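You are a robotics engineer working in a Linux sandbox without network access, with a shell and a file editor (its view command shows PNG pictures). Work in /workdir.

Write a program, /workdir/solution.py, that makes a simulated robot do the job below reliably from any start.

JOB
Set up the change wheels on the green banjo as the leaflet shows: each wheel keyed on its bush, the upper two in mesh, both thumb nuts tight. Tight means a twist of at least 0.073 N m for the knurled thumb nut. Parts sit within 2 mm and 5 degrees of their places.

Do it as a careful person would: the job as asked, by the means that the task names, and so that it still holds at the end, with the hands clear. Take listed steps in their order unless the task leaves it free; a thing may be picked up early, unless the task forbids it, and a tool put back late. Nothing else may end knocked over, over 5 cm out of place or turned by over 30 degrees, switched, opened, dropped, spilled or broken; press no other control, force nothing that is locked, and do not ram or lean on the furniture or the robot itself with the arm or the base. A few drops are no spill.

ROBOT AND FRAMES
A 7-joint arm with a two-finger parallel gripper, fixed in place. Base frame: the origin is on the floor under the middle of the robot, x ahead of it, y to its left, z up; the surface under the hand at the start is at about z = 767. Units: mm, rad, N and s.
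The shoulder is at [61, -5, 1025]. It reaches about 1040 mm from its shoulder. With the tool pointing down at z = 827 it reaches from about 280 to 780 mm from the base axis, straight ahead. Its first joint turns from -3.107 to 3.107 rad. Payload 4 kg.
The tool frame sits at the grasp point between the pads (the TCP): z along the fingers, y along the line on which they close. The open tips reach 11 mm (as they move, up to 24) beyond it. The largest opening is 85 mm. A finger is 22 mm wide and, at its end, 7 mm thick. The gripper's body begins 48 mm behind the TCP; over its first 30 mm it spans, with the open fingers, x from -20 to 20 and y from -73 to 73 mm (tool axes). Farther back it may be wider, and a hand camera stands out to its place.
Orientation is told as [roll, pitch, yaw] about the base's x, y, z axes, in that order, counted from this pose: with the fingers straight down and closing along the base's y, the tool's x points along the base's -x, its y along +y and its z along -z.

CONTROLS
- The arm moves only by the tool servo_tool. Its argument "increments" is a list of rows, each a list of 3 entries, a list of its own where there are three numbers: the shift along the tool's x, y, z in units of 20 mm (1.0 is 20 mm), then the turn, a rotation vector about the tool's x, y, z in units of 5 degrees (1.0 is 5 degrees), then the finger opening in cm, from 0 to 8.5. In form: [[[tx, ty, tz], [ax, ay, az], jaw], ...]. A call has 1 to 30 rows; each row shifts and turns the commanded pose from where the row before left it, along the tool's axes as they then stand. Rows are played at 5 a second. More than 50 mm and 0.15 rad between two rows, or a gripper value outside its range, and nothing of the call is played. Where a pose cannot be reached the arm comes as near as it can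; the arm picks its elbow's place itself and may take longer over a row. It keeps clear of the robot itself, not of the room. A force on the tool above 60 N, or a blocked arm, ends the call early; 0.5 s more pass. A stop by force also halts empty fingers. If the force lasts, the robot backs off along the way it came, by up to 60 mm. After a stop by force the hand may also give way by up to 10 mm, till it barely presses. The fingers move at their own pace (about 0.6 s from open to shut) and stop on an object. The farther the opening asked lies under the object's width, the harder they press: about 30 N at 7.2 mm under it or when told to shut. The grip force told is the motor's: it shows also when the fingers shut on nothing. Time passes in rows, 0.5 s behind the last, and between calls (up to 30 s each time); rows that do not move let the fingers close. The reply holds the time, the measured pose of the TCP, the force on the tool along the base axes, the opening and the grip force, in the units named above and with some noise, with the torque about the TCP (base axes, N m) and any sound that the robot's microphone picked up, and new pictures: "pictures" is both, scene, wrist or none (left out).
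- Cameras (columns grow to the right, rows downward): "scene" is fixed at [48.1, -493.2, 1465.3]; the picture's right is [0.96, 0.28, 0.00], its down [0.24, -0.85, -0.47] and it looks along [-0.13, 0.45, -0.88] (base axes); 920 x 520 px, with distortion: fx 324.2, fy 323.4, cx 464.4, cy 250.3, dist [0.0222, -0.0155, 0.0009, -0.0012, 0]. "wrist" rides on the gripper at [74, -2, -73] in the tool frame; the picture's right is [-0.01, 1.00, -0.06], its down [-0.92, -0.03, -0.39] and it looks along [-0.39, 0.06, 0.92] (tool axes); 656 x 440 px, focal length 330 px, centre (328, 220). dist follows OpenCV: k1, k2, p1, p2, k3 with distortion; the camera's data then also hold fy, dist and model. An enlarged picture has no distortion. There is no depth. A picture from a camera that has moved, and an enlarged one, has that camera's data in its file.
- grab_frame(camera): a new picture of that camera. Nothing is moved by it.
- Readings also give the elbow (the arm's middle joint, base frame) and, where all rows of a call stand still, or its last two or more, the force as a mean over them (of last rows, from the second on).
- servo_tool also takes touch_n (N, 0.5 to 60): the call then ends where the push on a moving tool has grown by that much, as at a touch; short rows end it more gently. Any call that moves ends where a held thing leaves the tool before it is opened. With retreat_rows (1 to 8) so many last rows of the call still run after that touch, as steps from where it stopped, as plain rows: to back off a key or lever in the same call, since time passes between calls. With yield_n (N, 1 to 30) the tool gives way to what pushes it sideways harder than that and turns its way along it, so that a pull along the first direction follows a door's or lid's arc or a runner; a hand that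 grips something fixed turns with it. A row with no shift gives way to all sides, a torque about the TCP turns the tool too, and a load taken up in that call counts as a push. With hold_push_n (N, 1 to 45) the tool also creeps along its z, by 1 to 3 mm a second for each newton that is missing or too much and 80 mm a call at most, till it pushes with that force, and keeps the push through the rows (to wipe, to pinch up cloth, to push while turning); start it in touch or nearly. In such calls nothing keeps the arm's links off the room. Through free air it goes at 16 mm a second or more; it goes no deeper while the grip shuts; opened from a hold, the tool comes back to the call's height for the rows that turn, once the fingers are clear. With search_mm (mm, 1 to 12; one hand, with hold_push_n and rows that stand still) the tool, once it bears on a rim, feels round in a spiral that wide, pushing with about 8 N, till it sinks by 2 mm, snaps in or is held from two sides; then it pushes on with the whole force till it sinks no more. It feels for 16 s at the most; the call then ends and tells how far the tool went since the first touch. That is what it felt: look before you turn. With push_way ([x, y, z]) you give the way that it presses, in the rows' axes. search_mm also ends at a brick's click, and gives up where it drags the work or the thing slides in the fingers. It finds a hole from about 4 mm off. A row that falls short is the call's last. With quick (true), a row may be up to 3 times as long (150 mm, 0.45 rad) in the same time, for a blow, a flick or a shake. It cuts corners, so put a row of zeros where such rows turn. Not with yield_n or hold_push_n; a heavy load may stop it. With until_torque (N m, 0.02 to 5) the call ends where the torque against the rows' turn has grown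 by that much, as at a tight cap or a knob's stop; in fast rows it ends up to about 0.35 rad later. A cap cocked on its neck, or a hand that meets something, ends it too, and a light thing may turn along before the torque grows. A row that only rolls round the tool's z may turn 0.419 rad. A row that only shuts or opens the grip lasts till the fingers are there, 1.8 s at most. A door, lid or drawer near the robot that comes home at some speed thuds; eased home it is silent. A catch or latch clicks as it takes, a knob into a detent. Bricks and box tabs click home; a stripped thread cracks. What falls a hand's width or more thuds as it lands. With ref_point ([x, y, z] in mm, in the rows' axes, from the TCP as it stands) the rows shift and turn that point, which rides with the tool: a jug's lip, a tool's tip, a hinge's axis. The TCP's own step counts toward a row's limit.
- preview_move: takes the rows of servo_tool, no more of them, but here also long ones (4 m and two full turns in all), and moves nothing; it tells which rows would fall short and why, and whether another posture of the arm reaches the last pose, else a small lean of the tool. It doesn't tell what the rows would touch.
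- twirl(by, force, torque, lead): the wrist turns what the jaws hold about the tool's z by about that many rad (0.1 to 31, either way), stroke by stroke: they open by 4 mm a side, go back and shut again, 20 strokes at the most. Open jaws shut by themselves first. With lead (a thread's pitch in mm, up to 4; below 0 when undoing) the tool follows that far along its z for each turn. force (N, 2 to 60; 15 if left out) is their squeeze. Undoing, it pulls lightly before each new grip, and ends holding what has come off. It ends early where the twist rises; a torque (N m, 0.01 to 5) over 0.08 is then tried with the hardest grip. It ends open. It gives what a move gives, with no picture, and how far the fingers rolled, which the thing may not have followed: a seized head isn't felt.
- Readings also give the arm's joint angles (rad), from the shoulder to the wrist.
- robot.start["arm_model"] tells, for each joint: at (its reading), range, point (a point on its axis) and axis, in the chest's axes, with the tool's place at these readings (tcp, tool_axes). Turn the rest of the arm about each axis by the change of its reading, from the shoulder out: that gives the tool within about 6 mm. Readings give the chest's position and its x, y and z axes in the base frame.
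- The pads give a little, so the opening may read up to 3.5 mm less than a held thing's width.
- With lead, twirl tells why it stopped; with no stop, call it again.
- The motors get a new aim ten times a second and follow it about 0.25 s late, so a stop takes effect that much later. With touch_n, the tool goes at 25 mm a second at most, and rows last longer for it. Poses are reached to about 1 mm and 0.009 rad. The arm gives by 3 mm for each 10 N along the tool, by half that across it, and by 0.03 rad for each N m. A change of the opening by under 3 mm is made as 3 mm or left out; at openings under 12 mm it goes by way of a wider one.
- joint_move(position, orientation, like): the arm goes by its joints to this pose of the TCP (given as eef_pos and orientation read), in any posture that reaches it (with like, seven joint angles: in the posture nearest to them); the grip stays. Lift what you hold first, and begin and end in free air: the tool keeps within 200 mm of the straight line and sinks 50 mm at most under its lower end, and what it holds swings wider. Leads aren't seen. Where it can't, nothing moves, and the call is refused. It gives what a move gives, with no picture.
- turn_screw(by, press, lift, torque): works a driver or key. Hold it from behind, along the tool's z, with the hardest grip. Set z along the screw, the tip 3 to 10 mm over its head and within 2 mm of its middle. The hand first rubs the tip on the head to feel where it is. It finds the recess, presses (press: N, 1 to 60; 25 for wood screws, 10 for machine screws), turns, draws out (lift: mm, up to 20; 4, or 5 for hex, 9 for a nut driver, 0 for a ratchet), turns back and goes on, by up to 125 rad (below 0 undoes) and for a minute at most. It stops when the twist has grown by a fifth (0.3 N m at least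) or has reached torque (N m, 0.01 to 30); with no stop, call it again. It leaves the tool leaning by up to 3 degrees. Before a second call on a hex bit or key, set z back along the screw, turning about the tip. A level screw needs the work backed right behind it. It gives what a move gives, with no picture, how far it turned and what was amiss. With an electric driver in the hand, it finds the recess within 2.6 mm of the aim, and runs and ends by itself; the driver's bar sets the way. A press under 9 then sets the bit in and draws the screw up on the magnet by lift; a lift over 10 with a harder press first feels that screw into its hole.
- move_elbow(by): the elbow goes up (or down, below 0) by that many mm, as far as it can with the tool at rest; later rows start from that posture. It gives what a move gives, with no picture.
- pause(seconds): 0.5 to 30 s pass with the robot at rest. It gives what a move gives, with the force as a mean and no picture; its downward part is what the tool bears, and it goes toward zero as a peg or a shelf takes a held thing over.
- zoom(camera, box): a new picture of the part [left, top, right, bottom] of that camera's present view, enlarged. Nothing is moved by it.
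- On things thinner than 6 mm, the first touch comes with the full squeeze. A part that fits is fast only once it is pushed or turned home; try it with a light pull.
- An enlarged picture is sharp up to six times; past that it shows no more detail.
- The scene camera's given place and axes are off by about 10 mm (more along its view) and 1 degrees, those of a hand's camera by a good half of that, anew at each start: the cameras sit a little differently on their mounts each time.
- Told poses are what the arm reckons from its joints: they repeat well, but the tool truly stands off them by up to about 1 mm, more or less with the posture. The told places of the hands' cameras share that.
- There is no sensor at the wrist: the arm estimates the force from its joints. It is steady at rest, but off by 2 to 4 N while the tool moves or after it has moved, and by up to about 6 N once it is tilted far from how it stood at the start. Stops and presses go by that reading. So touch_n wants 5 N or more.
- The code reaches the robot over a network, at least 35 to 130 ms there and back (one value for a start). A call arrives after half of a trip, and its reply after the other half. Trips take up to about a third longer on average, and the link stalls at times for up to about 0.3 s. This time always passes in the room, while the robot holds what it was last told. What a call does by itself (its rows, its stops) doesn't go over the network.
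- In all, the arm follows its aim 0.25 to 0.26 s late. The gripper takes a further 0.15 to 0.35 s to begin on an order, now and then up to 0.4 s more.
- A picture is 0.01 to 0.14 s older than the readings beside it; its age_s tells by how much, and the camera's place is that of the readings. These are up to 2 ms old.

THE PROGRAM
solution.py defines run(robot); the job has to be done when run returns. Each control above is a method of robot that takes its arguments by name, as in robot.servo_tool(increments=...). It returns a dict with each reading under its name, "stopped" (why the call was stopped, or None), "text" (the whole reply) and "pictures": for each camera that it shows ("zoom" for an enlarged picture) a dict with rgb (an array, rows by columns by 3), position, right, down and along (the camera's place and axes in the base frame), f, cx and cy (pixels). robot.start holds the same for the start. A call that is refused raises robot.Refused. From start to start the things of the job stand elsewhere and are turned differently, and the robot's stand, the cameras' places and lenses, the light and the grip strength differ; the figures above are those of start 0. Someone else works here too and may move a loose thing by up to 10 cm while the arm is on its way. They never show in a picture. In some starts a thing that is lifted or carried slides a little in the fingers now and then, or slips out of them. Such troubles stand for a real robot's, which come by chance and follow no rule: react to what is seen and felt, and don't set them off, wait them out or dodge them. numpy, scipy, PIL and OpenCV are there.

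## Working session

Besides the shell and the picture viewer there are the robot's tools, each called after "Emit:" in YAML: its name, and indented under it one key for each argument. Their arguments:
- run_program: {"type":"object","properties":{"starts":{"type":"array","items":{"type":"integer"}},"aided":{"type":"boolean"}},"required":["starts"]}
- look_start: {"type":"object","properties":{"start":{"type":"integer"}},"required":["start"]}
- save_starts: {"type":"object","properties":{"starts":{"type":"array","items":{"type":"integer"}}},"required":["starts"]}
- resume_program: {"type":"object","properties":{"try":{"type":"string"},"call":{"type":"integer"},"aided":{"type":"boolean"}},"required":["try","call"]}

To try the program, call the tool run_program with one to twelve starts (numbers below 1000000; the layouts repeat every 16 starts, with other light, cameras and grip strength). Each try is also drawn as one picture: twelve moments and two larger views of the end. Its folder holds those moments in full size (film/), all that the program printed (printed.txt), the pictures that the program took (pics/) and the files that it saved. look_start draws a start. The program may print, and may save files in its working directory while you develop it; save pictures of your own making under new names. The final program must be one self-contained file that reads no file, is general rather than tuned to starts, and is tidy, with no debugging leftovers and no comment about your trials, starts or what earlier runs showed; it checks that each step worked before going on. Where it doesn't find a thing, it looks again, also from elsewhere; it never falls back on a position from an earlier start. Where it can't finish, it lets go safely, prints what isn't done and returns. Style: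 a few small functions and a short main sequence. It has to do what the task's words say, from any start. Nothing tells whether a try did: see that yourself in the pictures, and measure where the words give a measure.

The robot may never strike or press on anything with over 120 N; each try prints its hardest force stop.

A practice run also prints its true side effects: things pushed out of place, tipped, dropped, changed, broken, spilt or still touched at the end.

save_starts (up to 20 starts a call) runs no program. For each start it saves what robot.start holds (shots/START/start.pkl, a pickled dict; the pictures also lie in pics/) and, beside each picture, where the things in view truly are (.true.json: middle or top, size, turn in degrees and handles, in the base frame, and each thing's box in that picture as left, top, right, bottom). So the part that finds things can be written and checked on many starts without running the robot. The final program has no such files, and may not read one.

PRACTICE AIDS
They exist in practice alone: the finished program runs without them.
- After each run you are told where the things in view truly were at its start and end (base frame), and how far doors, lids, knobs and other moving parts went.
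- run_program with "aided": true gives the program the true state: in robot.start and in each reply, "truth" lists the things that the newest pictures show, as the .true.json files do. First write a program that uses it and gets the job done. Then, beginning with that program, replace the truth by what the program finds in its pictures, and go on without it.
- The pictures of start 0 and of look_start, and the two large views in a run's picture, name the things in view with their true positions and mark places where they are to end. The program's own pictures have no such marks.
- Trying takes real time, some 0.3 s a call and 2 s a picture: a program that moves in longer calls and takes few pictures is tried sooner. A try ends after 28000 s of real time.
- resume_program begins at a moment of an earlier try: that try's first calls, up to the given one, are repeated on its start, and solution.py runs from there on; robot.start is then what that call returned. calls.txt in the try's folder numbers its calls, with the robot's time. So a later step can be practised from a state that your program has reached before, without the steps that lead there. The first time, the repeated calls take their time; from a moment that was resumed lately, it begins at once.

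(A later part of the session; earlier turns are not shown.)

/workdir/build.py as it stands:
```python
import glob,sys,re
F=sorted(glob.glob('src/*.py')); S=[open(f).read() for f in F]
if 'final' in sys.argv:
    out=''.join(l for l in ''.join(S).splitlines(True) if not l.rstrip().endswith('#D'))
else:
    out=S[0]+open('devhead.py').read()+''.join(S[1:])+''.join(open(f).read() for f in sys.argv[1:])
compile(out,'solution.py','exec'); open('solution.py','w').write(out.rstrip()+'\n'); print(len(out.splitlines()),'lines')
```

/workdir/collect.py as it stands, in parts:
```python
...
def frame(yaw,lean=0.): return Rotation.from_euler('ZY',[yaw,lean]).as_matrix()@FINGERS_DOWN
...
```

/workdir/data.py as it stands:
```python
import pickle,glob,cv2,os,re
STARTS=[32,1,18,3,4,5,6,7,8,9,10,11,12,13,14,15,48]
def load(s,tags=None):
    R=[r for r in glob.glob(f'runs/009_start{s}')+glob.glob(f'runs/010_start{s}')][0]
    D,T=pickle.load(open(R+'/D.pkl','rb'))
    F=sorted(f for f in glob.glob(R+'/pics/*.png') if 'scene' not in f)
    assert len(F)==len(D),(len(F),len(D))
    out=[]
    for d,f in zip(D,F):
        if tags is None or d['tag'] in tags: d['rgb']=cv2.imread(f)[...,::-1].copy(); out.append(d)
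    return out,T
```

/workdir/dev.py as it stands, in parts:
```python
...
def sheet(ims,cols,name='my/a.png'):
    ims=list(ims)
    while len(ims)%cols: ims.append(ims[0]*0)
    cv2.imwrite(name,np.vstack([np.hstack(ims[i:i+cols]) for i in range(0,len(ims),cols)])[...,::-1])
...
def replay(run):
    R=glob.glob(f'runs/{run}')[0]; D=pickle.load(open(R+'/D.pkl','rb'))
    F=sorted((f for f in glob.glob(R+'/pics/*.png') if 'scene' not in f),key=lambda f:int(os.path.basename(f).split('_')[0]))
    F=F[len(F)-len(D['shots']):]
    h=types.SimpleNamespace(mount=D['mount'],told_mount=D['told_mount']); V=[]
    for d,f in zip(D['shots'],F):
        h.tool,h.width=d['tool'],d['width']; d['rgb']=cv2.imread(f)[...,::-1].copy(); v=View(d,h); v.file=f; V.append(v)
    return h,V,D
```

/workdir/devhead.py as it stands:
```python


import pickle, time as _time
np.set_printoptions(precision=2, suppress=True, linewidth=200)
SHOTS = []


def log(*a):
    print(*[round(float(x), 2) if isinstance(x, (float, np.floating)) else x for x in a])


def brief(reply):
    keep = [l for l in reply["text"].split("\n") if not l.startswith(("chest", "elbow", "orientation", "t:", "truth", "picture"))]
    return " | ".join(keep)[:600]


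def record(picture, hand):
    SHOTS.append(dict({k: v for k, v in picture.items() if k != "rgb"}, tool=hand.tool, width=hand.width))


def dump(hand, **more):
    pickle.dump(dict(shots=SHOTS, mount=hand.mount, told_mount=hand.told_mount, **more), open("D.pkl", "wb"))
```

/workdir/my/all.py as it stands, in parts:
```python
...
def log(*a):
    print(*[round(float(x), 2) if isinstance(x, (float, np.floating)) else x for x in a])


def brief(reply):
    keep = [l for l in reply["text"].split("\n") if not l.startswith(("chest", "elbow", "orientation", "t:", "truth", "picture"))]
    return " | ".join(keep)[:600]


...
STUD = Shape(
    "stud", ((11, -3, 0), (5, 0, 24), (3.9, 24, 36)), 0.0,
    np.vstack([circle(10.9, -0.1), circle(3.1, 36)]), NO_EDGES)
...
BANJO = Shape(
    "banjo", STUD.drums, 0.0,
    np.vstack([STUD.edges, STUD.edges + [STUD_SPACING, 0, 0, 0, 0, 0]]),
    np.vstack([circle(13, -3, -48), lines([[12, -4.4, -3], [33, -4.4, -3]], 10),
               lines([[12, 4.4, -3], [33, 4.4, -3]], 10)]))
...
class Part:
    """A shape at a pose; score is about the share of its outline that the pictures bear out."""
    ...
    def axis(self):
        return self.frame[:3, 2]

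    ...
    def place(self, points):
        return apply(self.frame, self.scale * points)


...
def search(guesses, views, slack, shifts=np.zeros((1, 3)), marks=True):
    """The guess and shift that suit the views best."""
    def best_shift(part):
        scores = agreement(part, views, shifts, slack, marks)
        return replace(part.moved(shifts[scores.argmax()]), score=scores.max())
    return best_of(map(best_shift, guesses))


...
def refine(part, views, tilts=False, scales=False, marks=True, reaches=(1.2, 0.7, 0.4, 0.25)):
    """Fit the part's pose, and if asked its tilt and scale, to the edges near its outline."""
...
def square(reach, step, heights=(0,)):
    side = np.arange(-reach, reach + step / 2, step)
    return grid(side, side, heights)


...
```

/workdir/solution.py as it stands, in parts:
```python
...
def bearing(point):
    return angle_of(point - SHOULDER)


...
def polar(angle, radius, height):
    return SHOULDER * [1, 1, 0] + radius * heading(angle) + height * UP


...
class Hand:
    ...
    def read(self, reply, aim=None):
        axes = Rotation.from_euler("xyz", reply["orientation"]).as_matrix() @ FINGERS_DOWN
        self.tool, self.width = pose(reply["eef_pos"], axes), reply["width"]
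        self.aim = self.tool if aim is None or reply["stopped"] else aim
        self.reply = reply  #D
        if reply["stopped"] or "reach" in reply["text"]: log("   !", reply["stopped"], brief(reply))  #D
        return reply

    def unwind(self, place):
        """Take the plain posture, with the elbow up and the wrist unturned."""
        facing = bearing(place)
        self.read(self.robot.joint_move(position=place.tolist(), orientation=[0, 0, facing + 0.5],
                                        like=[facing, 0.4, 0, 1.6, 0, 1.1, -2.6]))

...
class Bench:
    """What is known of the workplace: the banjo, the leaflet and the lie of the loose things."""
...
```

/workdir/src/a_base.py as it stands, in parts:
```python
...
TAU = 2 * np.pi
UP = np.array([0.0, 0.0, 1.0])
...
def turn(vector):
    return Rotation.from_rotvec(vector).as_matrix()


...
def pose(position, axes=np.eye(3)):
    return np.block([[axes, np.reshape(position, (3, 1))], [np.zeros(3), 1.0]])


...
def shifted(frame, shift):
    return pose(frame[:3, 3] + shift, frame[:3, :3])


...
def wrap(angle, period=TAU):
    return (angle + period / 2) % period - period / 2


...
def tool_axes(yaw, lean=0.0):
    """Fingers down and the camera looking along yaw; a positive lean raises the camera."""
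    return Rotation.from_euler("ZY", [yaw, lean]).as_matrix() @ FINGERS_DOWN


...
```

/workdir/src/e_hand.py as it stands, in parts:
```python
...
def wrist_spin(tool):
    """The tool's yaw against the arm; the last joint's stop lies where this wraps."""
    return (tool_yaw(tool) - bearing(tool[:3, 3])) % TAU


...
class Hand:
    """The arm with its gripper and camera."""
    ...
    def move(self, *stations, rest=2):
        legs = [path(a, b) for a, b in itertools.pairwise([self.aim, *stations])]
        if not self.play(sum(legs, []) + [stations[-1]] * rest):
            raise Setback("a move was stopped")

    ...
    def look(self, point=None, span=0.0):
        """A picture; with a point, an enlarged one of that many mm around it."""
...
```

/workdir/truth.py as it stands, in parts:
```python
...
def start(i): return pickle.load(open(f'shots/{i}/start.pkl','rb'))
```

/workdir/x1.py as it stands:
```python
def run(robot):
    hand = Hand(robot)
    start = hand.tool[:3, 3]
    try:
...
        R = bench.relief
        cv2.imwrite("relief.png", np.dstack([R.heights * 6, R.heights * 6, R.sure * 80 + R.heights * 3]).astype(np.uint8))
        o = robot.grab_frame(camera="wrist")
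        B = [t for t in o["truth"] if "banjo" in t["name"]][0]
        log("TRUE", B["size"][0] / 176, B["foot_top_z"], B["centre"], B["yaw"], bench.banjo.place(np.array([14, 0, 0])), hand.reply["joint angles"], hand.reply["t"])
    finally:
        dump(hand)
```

Emit:
run_program:
  starts: [9,15,4]
  aided: true

```text
start 9: the program crashed; ended at 0 s after 0 calls; force stops 0; side effects: none; picture: runs/012_start9/film.png
truly, at the start (base frame, mm): gear banjo middle [540.0, 70.0, 731.0], turned 10.0 degrees; keyed bush middle [508.0, -130.0, 727.0], turned -163.0 degrees; keyed bush middle [541.0, -265.0, 727.0], turned -72.0 degrees; thirty tooth wheel middle [592.0, 355.0, 716.0], turned -177.0 degrees; twenty-four tooth wheel middle [582.0, -124.0, 720.0], turned 47.0 degrees; twenty tooth wheel middle [524.0, 262.0, 720.0], turned 159.0 degrees; thirty-six tooth wheel middle [669.0, 324.0, 720.0], turned 166.0 degrees; knurled thumb nut middle [620.0, -281.0, 723.0], turned -51.0 degrees; knurled thumb nut middle [646.0, -108.0, 723.0], turned -54.0 degrees; bush and nut board middle [610.0, -201.0, 713.0], turned -84.0 degrees
truly, at the end (base frame, mm): gear banjo middle [540.0, 70.0, 731.0], turned 10.0 degrees; keyed bush middle [508.0, -130.0, 727.0], turned -163.0 degrees; keyed bush middle [541.0, -265.0, 727.0], turned -72.0 degrees; thirty tooth wheel middle [592.0, 355.0, 716.0], turned -177.0 degrees; twenty-four tooth wheel middle [582.0, -124.0, 720.0], turned 47.0 degrees; twenty tooth wheel middle [524.0, 262.0, 720.0], turned 159.0 degrees; thirty-six tooth wheel middle [669.0, 324.0, 720.0], turned 166.0 degrees; knurled thumb nut middle [620.0, -281.0, 723.0], turned -51.0 degrees; knurled thumb nut middle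 [646.0, -108.0, 723.0], turned -54.0 degrees; bush and nut board middle [610.0, -201.0, 713.0], turned -84.0 degrees
Traceback (most recent call last):
  File "solution.py", line 819, in run
    bench = Bench(hand, polar(bearing(start), 430, start[2]))
TypeError: Bench.__init__() missing 1 required positional argument: 'height'

start 15: the program crashed; ended at 0 s after 0 calls; force stops 0; side effects: none; picture: runs/012_start15/film.png
truly, at the start (base frame, mm): gear banjo middle [537.0, 112.0, 714.0], turned 178.0 degrees; keyed bush middle [547.0, 1.0, 698.0], turned 19.0 degrees; keyed bush middle [513.0, -77.0, 710.0], turned -174.0 degrees; thirty tooth wheel middle [534.0, 390.0, 703.0], turned 66.0 degrees; twenty-four tooth wheel middle [633.0, -2.0, 703.0], turned 178.0 degrees; twenty tooth wheel middle [478.0, 372.0, 703.0], turned -114.0 degrees; thirty-six tooth wheel middle [640.0, 380.0, 703.0], turned -2.0 degrees; knurled thumb nut middle [600.0, -76.0, 706.0], turned -124.0 degrees; knurled thumb nut middle [672.0, 7.0, 706.0], turned 142.0 degrees; bush and nut board middle [609.0, -94.0, 696.0], turned -79.0 degrees; thirty-three tooth wheel middle [672.0, -81.0, 703.0], turned -73.0 degrees; twenty-seven tooth wheel middle [515.0, 277.0, 703.0], turned -74.0 degrees; change wheel train leaflet middle [834.0, 54.0, 805.0], turned -88.0 degrees; change wheel board middle [556.0, 324.0, 696.0], turned -88.0 degrees
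truly, at the end (base frame, mm): gear banjo middle [537.0, 112.0, 714.0], turned 178.0 degrees; keyed bush middle [547.0, 1.0, 698.0], turned 19.0 degrees; keyed bush middle [513.0, -77.0, 710.0], turned -174.0 degrees; thirty tooth wheel middle [534.0, 390.0, 703.0], turned 66.0 degrees; twenty-four tooth wheel middle [633.0, -2.0, 703.0], turned 178.0 degrees; twenty tooth wheel middle [478.0, 372.0, 703.0], turned -114.0 degrees; thirty-six tooth wheel middle [640.0, 380.0, 703.0], turned -2.0 degrees; knurled thumb nut middle [600.0, -76.0, 706.0], turned -124.0 degrees; knurled thumb nut middle [672.0, 7.0, 706.0], turned 142.0 degrees; bush and nut board middle [609.0, -94.0, 696.0], turned -79.0 degrees; thirty-three tooth wheel middle [672.0, -81.0, 703.0], turned -73.0 degrees; twenty-seven tooth wheel middle [515.0, 277.0, 703.0], turned -74.0 degrees; change wheel train leaflet middle [834.0, 54.0, 805.0], turned -88.0 degrees; change wheel board middle [556.0, 324.0, 696.0], turned -88.0 degrees
Traceback (most recent call last):
  File "solution.py", line 819, in run
    bench = Bench(hand, polar(bearing(start), 430, start[2]))
TypeError: Bench.__init__() missing 1 required positional argument: 'height'

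start 4: the program crashed; ended at 0 s after 0 calls; force stops 0; side effects: none; picture: runs/012_start4/film.png
truly, at the start (base frame, mm): gear banjo middle [487.0, -483.0, 705.0], turned -37.0 degrees; keyed bush middle [419.0, -605.0, 690.0], turned -92.0 degrees; keyed bush middle [273.0, -736.0, 701.0], turned 143.0 degrees; thirty tooth wheel middle [639.0, -245.0, 691.0], turned 108.0 degrees; twenty-four tooth wheel middle [379.0, -594.0, 695.0], turned -126.0 degrees; twenty tooth wheel middle [573.0, -297.0, 695.0], turned 136.0 degrees; thirty-six tooth wheel middle [682.0, -315.0, 695.0], turned -175.0 degrees; knurled thumb nut middle [261.0, -675.0, 698.0], turned 175.0 degrees; knurled thumb nut middle [289.0, -597.0, 698.0], turned -175.0 degrees; bush and nut board middle [305.0, -629.0, 688.0], turned -155.0 degrees; thirty-three tooth wheel middle [332.0, -686.0, 695.0], turned -149.0 degrees; twenty-seven tooth wheel middle [553.0, -366.0, 695.0], turned -114.0 degrees
truly, at the end (base frame, mm): gear banjo middle [487.0, -483.0, 705.0], turned -37.0 degrees; keyed bush middle [419.0, -605.0, 690.0], turned -92.0 degrees; keyed bush middle [273.0, -736.0, 701.0], turned 143.0 degrees; thirty tooth wheel middle [639.0, -245.0, 691.0], turned 108.0 degrees; twenty-four tooth wheel middle [379.0, -594.0, 695.0], turned -126.0 degrees; twenty tooth wheel middle [573.0, -297.0, 695.0], turned 136.0 degrees; thirty-six tooth wheel middle [682.0, -315.0, 695.0], turned -175.0 degrees; knurled thumb nut middle [261.0, -675.0, 698.0], turned 175.0 degrees; knurled thumb nut middle [289.0, -597.0, 698.0], turned -175.0 degrees; bush and nut board middle [305.0, -629.0, 688.0], turned -155.0 degrees; thirty-three tooth wheel middle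 [332.0, -686.0, 695.0], turned -149.0 degrees; twenty-seven tooth wheel middle [553.0, -366.0, 695.0], turned -114.0 degrees
Traceback (most recent call last):
  File "solution.py", line 819, in run
    bench = Bench(hand, polar(bearing(start), 430, start[2]))
TypeError: Bench.__init__() missing 1 required positional argument: 'height'
```

```bash
cd /workdir && python - <<'E'
p='x1.py'; s=open(p).read()
s=s.replace("        bench = Bench(hand, polar(bearing(start), 430, start[2]))","        hand.unwind(polar(bearing(start), 420, start[2]))\n        bench = Bench(hand, bearing(start), start[2])")
open(p,'w').write(s)
E
grep -n "Bench(" x1.py; python build.py x1.py; python -m pyflakes solution.py 2>&1 | head
```

```text
6:        bench = Bench(hand, bearing(start), start[2])
827 lines
python3.13: No module named pyflakes
```

Emit:
run_program:
  starts: [9,15,4]
  aided: true

```text
start 9: the program crashed; ended at 67 s after 46 calls; force stops 0; side effects: none; picture: runs/013_start9/film.png
truly, at the start (base frame, mm): gear banjo middle [540.0, 70.0, 731.0], turned 10.0 degrees; keyed bush middle [508.0, -130.0, 727.0], turned -163.0 degrees; keyed bush middle [541.0, -265.0, 727.0], turned -72.0 degrees; thirty tooth wheel middle [592.0, 355.0, 716.0], turned -177.0 degrees; twenty-four tooth wheel middle [582.0, -124.0, 720.0], turned 47.0 degrees; twenty tooth wheel middle [524.0, 262.0, 720.0], turned 159.0 degrees; thirty-six tooth wheel middle [669.0, 324.0, 720.0], turned 166.0 degrees; knurled thumb nut middle [620.0, -281.0, 723.0], turned -51.0 degrees; knurled thumb nut middle [646.0, -108.0, 723.0], turned -54.0 degrees; bush and nut board middle [610.0, -201.0, 713.0], turned -84.0 degrees
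truly, at the end (base frame, mm): gear banjo middle [540.0, 70.0, 731.0], turned 10.0 degrees; keyed bush middle [508.0, -130.0, 727.0], turned -163.0 degrees; keyed bush middle [541.0, -265.0, 727.0], turned -72.0 degrees; thirty tooth wheel middle [592.0, 355.0, 716.0], turned -177.0 degrees; twenty-four tooth wheel middle [582.0, -124.0, 720.0], turned 47.0 degrees; twenty tooth wheel middle [524.0, 262.0, 720.0], turned 159.0 degrees; thirty-six tooth wheel middle [669.0, 324.0, 720.0], turned 166.0 degrees; knurled thumb nut middle [620.0, -281.0, 723.0], turned -51.0 degrees; knurled thumb nut middle [646.0, -108.0, 723.0], turned -54.0 degrees
table 706.7 [ 1.99 -0.65 -1.71]
middle [ 118.34 -475.17  714.7 ]
   ! stopped in row 11: the arm was blocked (forearm on something outside); the commanded pose is now the measured one eef_pos: [97.2, -508.0, 850.9] | ft_force: [1.0, -1.2, 1.3] | ft_torque: [0.04, 0.1, 0.02] | width: 85.1 | finger_force: 0.1 | joint angles: [-2.037, 1.22, -1.21, 1.103, 0.745, 1.632, 2.105] | joints allow a turn about the tool's z of: [6.109, -1.047] | the forearm leant on something, up to 42 N | hardest press of base, trunk or arm so far: 42 N | stops so far: 1 | stopped in row 11: the arm was blocked (forearm on something outside); the commanded pose is now the measured one
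Traceback (most recent call last):
  File "solution.py", line 820, in run
    bench = Bench(hand, bearing(start), start[2])
  File "solution.py", line 784, in __init__
    around, survey = look_around(hand, self.middle), self.sweep()
                     ~~~~~~~~~~~^^^^^^^^^^^^^^^^^^^
  File "solution.py", line 711, in look_around
    return [hand.look_from(middle + 135 * UP + 130 * lean * heading(yaw), yaw, lean)
            ~~~~~~~~~~~~~~^^^^^^^^^^^^^^^^^^^^^^^^^^^^^^^^^^^^^^^^^^^^^^^^^^^^^^^^^^
  File "solution.py", line 677, in look_from
    self.move(drawn_in(pose(place, tool_axes(yaw, lean))), rest=3)
    ~~~~~~~~~^^^^^^^^^^^^^^^^^^^^^^^^^^^^^^^^^^^^^^^^^^^^^^^^^^^^^
  File "solution.py", line 657, in move
    raise Setback("a move was stopped")
<run_path>.Setback: a move was stopped

start 15: the program ran to its end; ended at 169 s after 109 calls; force stops 0; side effects: none; picture: runs/013_start15/film.png
truly, at the start (base frame, mm): gear banjo middle [537.0, 112.0, 714.0], turned 178.0 degrees; keyed bush middle [547.0, 1.0, 698.0], turned 19.0 degrees; keyed bush middle [513.0, -77.0, 710.0], turned -174.0 degrees; thirty tooth wheel middle [534.0, 390.0, 703.0], turned 66.0 degrees; twenty-four tooth wheel middle [633.0, -2.0, 703.0], turned 178.0 degrees; twenty tooth wheel middle [478.0, 372.0, 703.0], turned -114.0 degrees; thirty-six tooth wheel middle [640.0, 380.0, 703.0], turned -2.0 degrees; knurled thumb nut middle [600.0, -76.0, 706.0], turned -124.0 degrees; knurled thumb nut middle [672.0, 7.0, 706.0], turned 142.0 degrees; bush and nut board middle [609.0, -94.0, 696.0], turned -79.0 degrees; thirty-three tooth wheel middle [672.0, -81.0, 703.0], turned -73.0 degrees; twenty-seven tooth wheel middle [515.0, 277.0, 703.0], turned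 -74.0 degrees; change wheel train leaflet middle [834.0, 54.0, 805.0], turned -88.0 degrees; change wheel board middle [556.0, 324.0, 696.0], turned -88.0 degrees
truly, at the end (base frame, mm): gear banjo middle [537.0, 112.0, 714.0], turned 178.0 degrees; keyed bush middle [547.0, 1.0, 698.0], turned 19.0 degrees; keyed bush middle [513.0, -77.0, 710.0], turned -174.0 degrees; thirty tooth wheel middle [534.0, 390.0, 703.0], turned 66.0 degrees; twenty-four tooth wheel middle [633.0, -2.0, 703.0], turned 178.0 degrees; twenty tooth wheel middle [478.0, 372.0, 703.0], turned -114.0 degrees; thirty-six tooth wheel middle [640.0, 380.0, 703.0], turned -2.0 degrees; knurled thumb nut middle [600.0, -76.0, 706.0], turned -124.0 degrees; knurled thumb nut middle [672.0, 7.0, 706.0], turned 142.0 degrees; twenty-seven tooth wheel middle [515.0, 277.0, 703.0], turned -74.0 degrees; change wheel board middle [556.0, 324.0, 696.0], turned -88.0 degrees; thirty-three tooth wheel middle [672.0, -81.0, 703.0], turned -73.0 degrees; bush and nut board middle [609.0, -94.0, 696.0], turned -79.0 degrees; change wheel train leaflet middle [834.0, 54.0, 805.0], turned -88.0 degrees
table 705.11 [ 3.3  -2.05  1.96]
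middle [530.   108.   713.11]
level 704.3 [ 4.78 -2.39  2.91]
green [537.21 113.25 704.3 ] 3.05 0.71 [549.7  109.83 706.3 ]
pair 0.9481 0.68 [551.11 110.18 706.74] 177.88
pair 0.9428 0.75 [550.45 109.64 706.3 ] 177.77
pair 0.9380 0.64 [550.37 109.72 706.15] 177.81
pair 0.9520 0.66 [549.63 109.99 704.19] 178.0
banjo 0.9406 0.9455 0.42 [550.51 109.76 706.19] 687.28
leaflet 340 246 [ 0.85  0.02 -0.53] [281.52 116.54   5.76]
TRUE 0.94 [687.0, 740.0] [537.0, 112.0, 714.0] 178.0 [537.28 110.25 706.19] [-0.241, 1.073, -0.977, 1.449, 0.935, 1.126, 1.669] 163.7

start 4: the program ran to its end; ended at 151 s after 109 calls; force stops 0; side effects: none; picture: runs/013_start4/film.png
truly, at the start (base frame, mm): gear banjo middle [487.0, -483.0, 705.0], turned -37.0 degrees; keyed bush middle [419.0, -605.0, 690.0], turned -92.0 degrees; keyed bush middle [273.0, -736.0, 701.0], turned 143.0 degrees; thirty tooth wheel middle [639.0, -245.0, 691.0], turned 108.0 degrees; twenty-four tooth wheel middle [379.0, -594.0, 695.0], turned -126.0 degrees; twenty tooth wheel middle [573.0, -297.0, 695.0], turned 136.0 degrees; thirty-six tooth wheel middle [682.0, -315.0, 695.0], turned -175.0 degrees; knurled thumb nut middle [261.0, -675.0, 698.0], turned 175.0 degrees; knurled thumb nut middle [289.0, -597.0, 698.0], turned -175.0 degrees; bush and nut board middle [305.0, -629.0, 688.0], turned -155.0 degrees; thirty-three tooth wheel middle [332.0, -686.0, 695.0], turned -149.0 degrees; twenty-seven tooth wheel middle [553.0, -366.0, 695.0], turned -114.0 degrees
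truly, at the end (base frame, mm): gear banjo middle [487.0, -483.0, 705.0], turned -37.0 degrees; keyed bush middle [419.0, -605.0, 690.0], turned -92.0 degrees; keyed bush middle [273.0, -736.0, 701.0], turned 143.0 degrees; thirty tooth wheel middle [639.0, -245.0, 691.0], turned 108.0 degrees; twenty-four tooth wheel middle [379.0, -594.0, 695.0], turned -126.0 degrees; twenty tooth wheel middle [573.0, -297.0, 695.0], turned 136.0 degrees; thirty-six tooth wheel middle [682.0, -315.0, 695.0], turned -175.0 degrees; knurled thumb nut middle [261.0, -675.0, 698.0], turned 175.0 degrees; knurled thumb nut middle [289.0, -597.0, 698.0], turned -175.0 degrees; twenty-seven tooth wheel middle [553.0, -366.0, 695.0], turned -114.0 degrees; change wheel train leaflet middle [598.0, -688.0, 803.0], turned -138.0 degrees; change wheel board middle [613.0, -357.0, 688.0], turned -128.0 degrees; bush and nut board middle [305.0, -629.0, 688.0], turned -155.0 degrees; thirty-three tooth wheel middle [332.0, -686.0, 695.0], turned -149.0 degrees
table 690.73 [-3.82  3.43 -5.82]
middle [ 479.11 -477.35  698.73]
level 696.31 [-3.83  3.26 -4.64]
green [ 485.54 -483.83  696.31] 2.47 0.67 [ 476.1  -475.08  698.31]
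pair 0.9255 0.75 [ 476.25 -475.28  698.69] -37.14
pair 0.9276 0.76 [ 476.33 -475.27  698.61] -37.18
pair 0.9314 0.76 [ 476.28 -475.08  698.62] -37.23
pair 0.9268 0.70 [ 476.25 -475.02  698.99] -37.04
banjo 0.9309 0.9272 0.72 [ 476.29 -475.19  698.65] 680.11
leaflet 293 235 [ 0.57 -0.62 -0.54] [249.99 111.23   5.44]
TRUE 0.93 [679.0, 731.0] [487.0, -483.0, 705.0] -37.0 [ 486.63 -483.03  698.65] [-0.997, 1.279, -0.675, 0.618, 0.656, 1.372, 2.119] 145.8
```

```bash
cd /workdir && ls runs/013_start9/film | tail -3; python - <<'E'
from dev import *
h,V,D=replay('013_start9')
ims=[cv2.resize(v.rgb,(328,220),interpolation=cv2.INTER_AREA) for v in V[:6]]
ims.append(cv2.resize(cv2.imread('runs/013_start9/green6.png'),(328,220)))
ims.append(cv2.resize(cv2.imread(sorted(glob.glob('runs/013_start9/film/*.png'))[-2])[...,::-1],(328,220)))
sheet(ims,4)
h,V,D=replay('013_start15')
g=Part(BANJO,.943,pose([550.5,109.76,706.2],turn(UP*np.radians(177.8))))
for v in V[12:22]+V[-8:]:
    p=refine(search([g],[v],.5,square(3,.5)),[v]); print(round(v.f),round(wrist_spin(v.tool),2),v.tool[:3,3],p.foot-g.foot,round(p.score,2),round(np.degrees(p.key),2))
E
```

```text
09_61s.png
10_67s.png
11_67s.png
364 0.54 [569.47 151.93 848.71] [-1.54  1.28 -1.21] 0.03 177.75
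364 1.14 [531.95 121.42 848.51] [ 3.54  4.68 -4.79] 0.16 177.46
364 1.8 [541.78  78.43 847.67] [-1.81  2.35  1.13] 0.04 177.8
364 2.2 [481.72 141.84 847.93] [ 1.34  3.62 -0.45] 0.05 177.48
364 2.85 [516.76 109.78 848.38] [-0.11 -3.14 -0.49] 0.09 176.29
364 3.41 [557.79 125.18 847.85] [ 0.69  1.77 -0.36] 0.03 178.06
364 4.09 [502.38  56.71 848.16] [-2.32 -2.97 -2.03] 0.06 177.64
364 4.58 [530.29  95.77 847.85] [ 1.47 -2.58  1.2 ] 0.13 177.61
364 5.05 [510.   135.03 848.07] [ 0.6  -0.41  0.34] 0.02 178.46
364 5.74 [584.04  87.54 847.94] [1.23 2.24 3.86] 0.03 177.68
763 0.87 [557.16  82.88 790.39] [-2.11  3.27 -0.73] 0.05 177.82
679 0.67 [504.43 171.75 790.91] [ 4.06 -0.95 -1.47] 0.06 177.44
761 2.32 [556.79 141.3  790.9 ] [-0.88 -0.6  -0.66] 0.09 176.58
678 2.38 [467.5   90.   790.85] [-1.02 -2.7   0.1 ] 0.03 177.72
766 3.84 [498.76 141.65 791.23] [ 0.47 -1.78 -0.25] 0.09 177.39
682 4.05 [548.79  51.28 790.62] [-2.82  2.79  1.22] 0.06 177.8
766 5.52 [497.34  83.6  790.7 ] [-2.67  1.19  1.19] 0.05 178.19
686 5.47 [587.49 132.69 790.97] [-1.83 -2.65  0.33] 0.07 178.5
```

View /workdir/my/a.png

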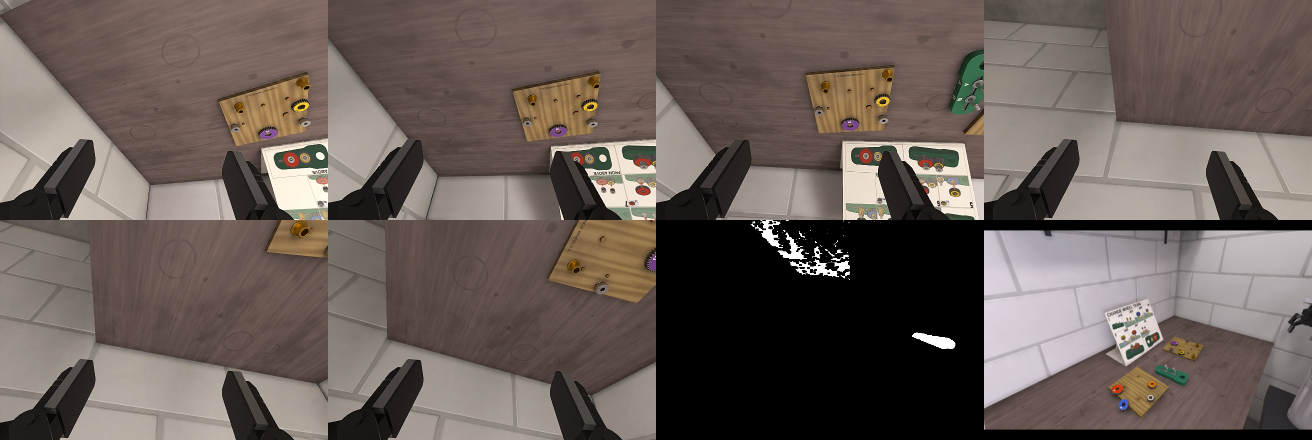

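```bash
cd /workdir && sed -i "s/F=F\[len(F)-len(D\['shots'\]):\]/F=[f for f in F if not os.path.basename(f).startswith('000')]/" dev.py && ls runs/013_start15/pics | head -5; python - <<'E'
from dev import *
h,V,D=replay('013_start15')
g=Part(BANJO,.943,pose([550.5,109.76,706.2],turn(UP*np.radians(177.8))))
for v in V[12:22]+V[-8:]:
    p=refine(search([g],[v],.5,square(3,.5)),[v]); print(round(v.f),round(wrist_spin(v.tool),2),p.foot-g.foot,(p.foot-g.foot)@v.tool[:3,:3],round(p.score,2),round(np.degrees(p.key),2))
E
```

```text
000_scene.json
000_scene.png
000_wrist.json
000_wrist.png
004_wrist.json
364 0.54 [-0.    1.29  1.92] [-0.03  0.88 -2.13] 0.89 177.94
364 1.14 [-0.38  0.3   0.43] [-0.19  0.43 -0.45] 0.78 177.87
364 1.8 [-1.16  0.53 -0.86] [-0.68  0.87  1.07] 0.79 177.82
364 2.2 [-0.14 -0.64  1.16] [ 0.74  0.61 -0.93] 0.88 177.7
364 2.85 [ 0.11 -0.38  1.14] [ 0.25  0.37 -1.12] 0.81 178.05
364 3.41 [-0.66 -0.04 -0.4 ] [-0.48 -0.28  0.53] 0.73 177.88
364 4.09 [-1.3   0.11 -1.84] [-1.27 -1.2   1.43] 0.88 177.88
364 4.58 [-0.93  0.31 -1.29] [ 0.24 -0.91  1.32] 0.77 178.07
364 5.05 [-0.73  0.25  0.22] [ 0.56 -0.44 -0.37] 0.72 177.85
364 5.74 [-1.09  1.88 -0.47] [1.33 1.35 1.17] 0.88 178.2
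763 0.87 [ 0.42 -0.06  1.27] [-0.17 -0.38 -1.27] 0.66 177.99
679 0.67 [-0.06  0.36  1.75] [-0.29  0.24 -1.75] 0.71 177.83
761 2.32 [-0.38 -0.1  -0.22] [-0.27  0.28  0.22] 0.73 177.71
678 2.38 [-0.01 -0.07 -0.12] [0.03 0.06 0.12] 0.78 177.84
766 3.84 [-0.08 -0.46 -0.73] [-0.43  0.18  0.73] 0.63 177.83
682 4.05 [-0.82 -0.23 -1.91] [-0.62 -0.57  1.91] 0.65 177.46
766 5.52 [-2.07  0.42 -0.4 ] [ 1.96 -0.76  0.4 ] 0.61 178.03
686 5.47 [-1.13  0.77 -0.64] [1.37 0.04 0.64] 0.71 177.83
```

```bash
cd /workdir && python - <<'E'
from dev import *
for run,g in (('013_start15',Part(BANJO,.943,pose([550.5,109.76,706.2],turn(UP*np.radians(177.8))))),('013_start4',Part(BANJO,.9272,pose([476.29,-475.19,698.65],turn(UP*np.radians(-37.15)))))):
  h,V,D=replay(run)
  for v in V[12:22:3]+V[-8:]:
    p=refine(search([g],[v],.5,square(3,.5)),[v],tilts=True); p=refine(p,[v],tilts=True)
    a,b=[refine(Part(STUD,p.scale,shifted(p.frame,p.frame[:3,0]*k*p.scale)),[v],marks=False) for k in (0,45.4)]
    print(round(v.f),round(wrist_spin(v.tool),2),p.foot-g.foot,'tilt mrad',1000*p.axis[:2],round(p.score,2),round(np.degrees(p.key),2),(b.foot-a.foot)@p.frame[:3,:3]/p.scale)
E
```

```text
364 0.54 [-0.02  1.28  2.01] tilt mrad [2.75 2.94] 0.89 177.93 [45.63 -0.01 -1.09]
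364 2.2 [-0.15 -0.65  1.06] tilt mrad [-0.15 10.73] 0.87 177.73 [45.52 -0.06  0.05]
364 4.09 [-1.3   0.1  -1.81] tilt mrad [0.29 5.66] 0.87 177.9 [45.46 -0.07 -0.54]
364 5.74 [-1.1   1.88 -0.45] tilt mrad [0.99 1.32] 0.88 178.22 [45.69 -0.19 -1.47]
763 0.87 [0.42 0.04 1.17] tilt mrad [ -3.19 -17.47] 0.71 177.83 [45.43 -0.51 -0.59]
679 0.67 [0.5  0.42 0.7 ] tilt mrad [-8.71 -2.85] 0.75 177.74 [45.16  0.   -0.39]
761 2.32 [-0.61 -0.1  -0.52] tilt mrad [10.57  5.53] 0.82 177.95 [46.02 -0.07 -0.73]
678 2.38 [-0.03 -0.06 -0.07] tilt mrad [ 1.27 -1.83] 0.79 177.84 [45.83 -0.05 -0.1 ]
766 3.84 [-0.09 -0.1   0.37] tilt mrad [-1.12 24.05] 0.73 177.81 [45.46  0.15 -0.21]
682 4.05 [-1.08 -0.32 -2.15] tilt mrad [ 8.42 13.25] 0.78 177.76 [45.81  0.13 -0.79]
766 5.52 [-1.55  0.28 -1.21] tilt mrad [-5.91  9.09] 0.67 178.01 [45.9  -0.04  0.91]
686 5.47 [-1.12  0.78 -0.43] tilt mrad [-4.5  10.76] 0.74 178.1 [45.35  0.8  -1.66]
323 0.55 [ 0.09 -0.14 -0.56] tilt mrad [-8.63  4.73] 0.73 -37.05 [45.56 -0.1  -0.54]
323 2.22 [-0.11  0.13  1.38] tilt mrad [1.67 3.49] 0.82 -37.05 [45.71 -0.2  -1.17]
323 4.07 [-0.1   0.09  1.14] tilt mrad [-6.17 -4.65] 0.81 -37.38 [45.73  0.3  -1.44]
323 5.73 [-0.72  0.71  2.11] tilt mrad [-5.83  3.83] 0.76 -37.09 [45.63 -0.01 -0.58]
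781 0.86 [ 0.46  0.21 -0.52] tilt mrad [-9.75 -1.56] 0.73 -37.63 [45.5   0.14 -0.03]
660 0.71 [-0.03 -0.21 -0.23] tilt mrad [-3.08  8.6 ] 0.79 -37.04 [45.35  0.04  0.39]
777 2.33 [-0.06  0.05 -0.2 ] tilt mrad [  4.85 -10.06] 0.84 -36.92 [45.94 -0.26  0.59]
658 2.37 [ 0.21  0.08 -0.05] tilt mrad [-7.73 -5.79] 0.77 -37.49 [45.8   0.22 -0.34]
780 3.86 [0.34 0.14 0.46] tilt mrad [11.45  2.15] 0.82 -37.4 [45.9   0.4   0.72]
660 4.01 [-0.12  0.23 -0.16] tilt mrad [ 4.37 -7.3 ] 0.85 -37.06 [46.02 -0.16  0.54]
786 5.52 [-0.1   0.04  0.45] tilt mrad [5.9  1.71] 0.73 -37.1 [45.38 -0.13 -0.09]
695 5.48 [0.02 0.22 0.28] tilt mrad [5.26 3.09] 0.77 -37.13 [45.8   1.23  3.19]
```

```bash
cd /workdir && cat > x2.py <<'E'
def run(robot):
    hand = Hand(robot)
    start = hand.tool[:3, 3]
    hand.unwind(polar(bearing(start), 420, start[2]))
    hand.mount = np.array(MOUNT)
    g = Part(BANJO, .943, pose([550.5, 109.76, 706.2], turn(UP * np.radians(177.8))))
    between = g.place(np.array([22, 0, 15.]))
    def show(tag):
        v = hand.look(between, 95); p = refine(search([g], [v], .5, square(3, .5)), [v])
        log(tag, hand.reply["t"], np.array(hand.reply["joint angles"]), hand.tool[:3, 3] - T[:3, 3], "|", p.foot - g.foot)
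    for yaw in bearing(between) + np.linspace(0.8, TAU - 0.8, 4):
        T = pose(between + turn(yaw * UP) @ [10, 0, 70], tool_axes(yaw))
        hand.move(T, rest=3); show("servo")
        hand.read(robot.move_elbow(by=200)); show("elbow")
        hand.move(T, rest=3); show("again")
    log(brief(robot.move_elbow(by=200)))
    for yaw in bearing(between) + np.linspace(0.8, TAU - 0.8, 4)[::-1]:
        T = pose(between + turn(yaw * UP) @ [10, 0, 70], tool_axes(yaw))
        hand.read(robot.joint_move(position=T[:3, 3].tolist(), orientation=[0, 0, float(wrap(yaw))], like=[bearing(between), .8, 0, 1.4, 0, .9, wrist_spin(T) - np.pi])); show("joint")
E
python - <<'E'
import pickle
D=pickle.load(open('/workdir/runs/013_start15/D.pkl','rb'))
open('/workdir/x2.py','a').write('MOUNT=%r\n'%D['mount'].tolist())
E
python build.py x2.py
```

```text
834 lines
```

Emit:
run_program:
  starts: [15]
  aided: true

```text
start 15: the program ran to its end; ended at 61 s after 34 calls; force stops 0; side effects: none; picture: runs/014_start15/film.png
truly, at the start (base frame, mm): gear banjo middle [537.0, 112.0, 714.0], turned 178.0 degrees; keyed bush middle [547.0, 1.0, 698.0], turned 19.0 degrees; keyed bush middle [513.0, -77.0, 710.0], turned -174.0 degrees; thirty tooth wheel middle [534.0, 390.0, 703.0], turned 66.0 degrees; twenty-four tooth wheel middle [633.0, -2.0, 703.0], turned 178.0 degrees; twenty tooth wheel middle [478.0, 372.0, 703.0], turned -114.0 degrees; thirty-six tooth wheel middle [640.0, 380.0, 703.0], turned -2.0 degrees; knurled thumb nut middle [600.0, -76.0, 706.0], turned -124.0 degrees; knurled thumb nut middle [672.0, 7.0, 706.0], turned 142.0 degrees; bush and nut board middle [609.0, -94.0, 696.0], turned -79.0 degrees; thirty-three tooth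 wheel middle [672.0, -81.0, 703.0], turned -73.0 degrees; twenty-seven tooth wheel middle [515.0, 277.0, 703.0], turned -74.0 degrees; change wheel train leaflet middle [834.0, 54.0, 805.0], turned -88.0 degrees; change wheel board middle [556.0, 324.0, 696.0], turned -88.0 degrees
truly, at the end (base frame, mm): gear banjo middle [537.0, 112.0, 714.0], turned 178.0 degrees; keyed bush middle [547.0, 1.0, 698.0], turned 19.0 degrees; keyed bush middle [513.0, -77.0, 710.0], turned -174.0 degrees; thirty tooth wheel middle [534.0, 390.0, 703.0], turned 66.0 degrees; twenty-four tooth wheel middle [633.0, -2.0, 703.0], turned 178.0 degrees; twenty tooth wheel middle [478.0, 372.0, 703.0], turned -114.0 degrees; thirty-six tooth wheel middle [640.0, 380.0, 703.0], turned -2.0 degrees; knurled thumb nut middle [600.0, -76.0, 706.0], turned -124.0 degrees; knurled thumb nut middle [672.0, 7.0, 706.0], turned 142.0 degrees; twenty-seven tooth wheel middle [515.0, 277.0, 703.0], turned -74.0 degrees; change wheel board middle [556.0, 324.0, 696.0], turned -88.0 degrees; bush and nut board middle [609.0, -94.0, 696.0], turned -79.0 degrees; thirty-three tooth wheel middle [672.0, -81.0, 703.0], turned -73.0 degrees; change wheel train leaflet middle [834.0, 54.0, 805.0], turned -88.0 degrees
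as the arm can: row 1
elbow 18.9 [ 0.25  0.73  0.02  1.69 -0.02  0.71 -2.34] [ 0.31 -0.76 -0.15] | [-0.09 -0.32  1.36]
again 20.5 [ 0.25  0.73  0.02  1.69 -0.02  0.71 -2.34] [ 0.31 -0.76 -0.15] | [-0.08 -0.31  1.34]
servo 24.4 [-0.01  0.76 -0.39  1.72  0.4   0.74 -1.14] [ 0.68 -0.33 -0.1 ] | [-0.32 -0.24 -0.52]
   ! None eef_pos: [522.1, 115.9, 790.5] | ft_force: [-1.1, 0.3, -0.9] | ft_torque: [0.03, -0.18, -0.03] | width: 85.1 | finger_force: 0.0 | joint angles: [0.068, 0.74, -0.272, 1.724, 0.283, 0.716, -1.038] | out of reach, approached as far as the arm can: row 1
elbow 25.9 [ 0.07  0.74 -0.27  1.72  0.28  0.72 -1.04] [ 0.94 -0.21  0.26] | [-0.15 -0.22 -0.28]
again 27.6 [ 0.07  0.74 -0.27  1.73  0.28  0.71 -1.04] [ 0.04 -0.27 -0.51] | [-0.08 -0.21 -0.06]
servo 31.5 [-0.18  0.83 -0.65  1.72  0.66  0.83  0.24] [-0.25 -0.66 -0.03] | [-0.45  0.02  0.07]
   ! None eef_pos: [523.9, 101.8, 790.2] | ft_force: [0.3, 0.8, -1.2] | ft_torque: [-0.06, -0.14, 0.16] | width: 85.1 | finger_force: 0.1 | joint angles: [0.007, 0.747, -0.326, 1.731, 0.342, 0.721, 0.499] | out of reach, approached as far as the arm can: row 1
elbow 33.3 [ 0.01  0.75 -0.33  1.73  0.34  0.72  0.5 ] [-0.58 -0.14  0.23] | [ 0.1  -0.    0.82]
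again 35.0 [-0.01  0.75 -0.33  1.73  0.34  0.72  0.51] [ 0.3  -0.28 -0.11] | [0.09 0.04 0.55]
servo 38.9 [-0.21  0.88 -0.72  1.67  0.72  0.88  1.76] [ 0.17  0.35 -0.23] | [-1.26  0.65  0.64]
   ! None eef_pos: [538.1, 105.1, 790.2] | ft_force: [-2.0, 0.1, -0.9] | ft_torque: [0.04, -0.26, 0.06] | width: 85.1 | finger_force: 0.0 | joint angles: [0.077, 0.754, -0.216, 1.681, 0.22, 0.73, 2.168] | out of reach, approached as far as the arm can: row 1
elbow 41.1 [ 0.08  0.75 -0.22  1.68  0.22  0.73  2.17] [-0.13  0.34  0.06] | [-0.56  0.68  1.66]
again 42.8 [ 0.07  0.75 -0.22  1.68  0.23  0.73  2.17] [-0.04  0.28 -0.13] | [-0.56  0.67  1.82]
eef_pos: [538.2, 105.1, 790.3] | ft_force: [-2.3, -0.4, -1.5] | ft_torque: [0.08, -0.3, 0.09] | width: 85.1 | finger_force: 0.0 | joint angles: [0.073, 0.754, -0.22, 1.681, 0.225, 0.731, 2.175] | out of reach, approached as far as the arm can: row 1
joint 45.0 [ 0.07  0.75 -0.22  1.68  0.23  0.73  2.17] [ 0.07  0.29 -0.02] | [-0.4   0.62  1.7 ]
joint 50.7 [ 0.04  0.74 -0.28  1.73  0.29  0.71  0.55] [0.5  0.22 0.14] | [0.21 0.24 0.77]
joint 56.4 [ 0.07  0.74 -0.28  1.74  0.29  0.7  -1.04] [ 0.17 -0.36  0.06] | [-0.17 -0.25 -0.22]
joint 61.1 [ 0.27  0.73  0.04  1.69 -0.05  0.72 -2.31] [-0.38 -0.39  0.29] | [-0.14 -0.3   1.37]
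```

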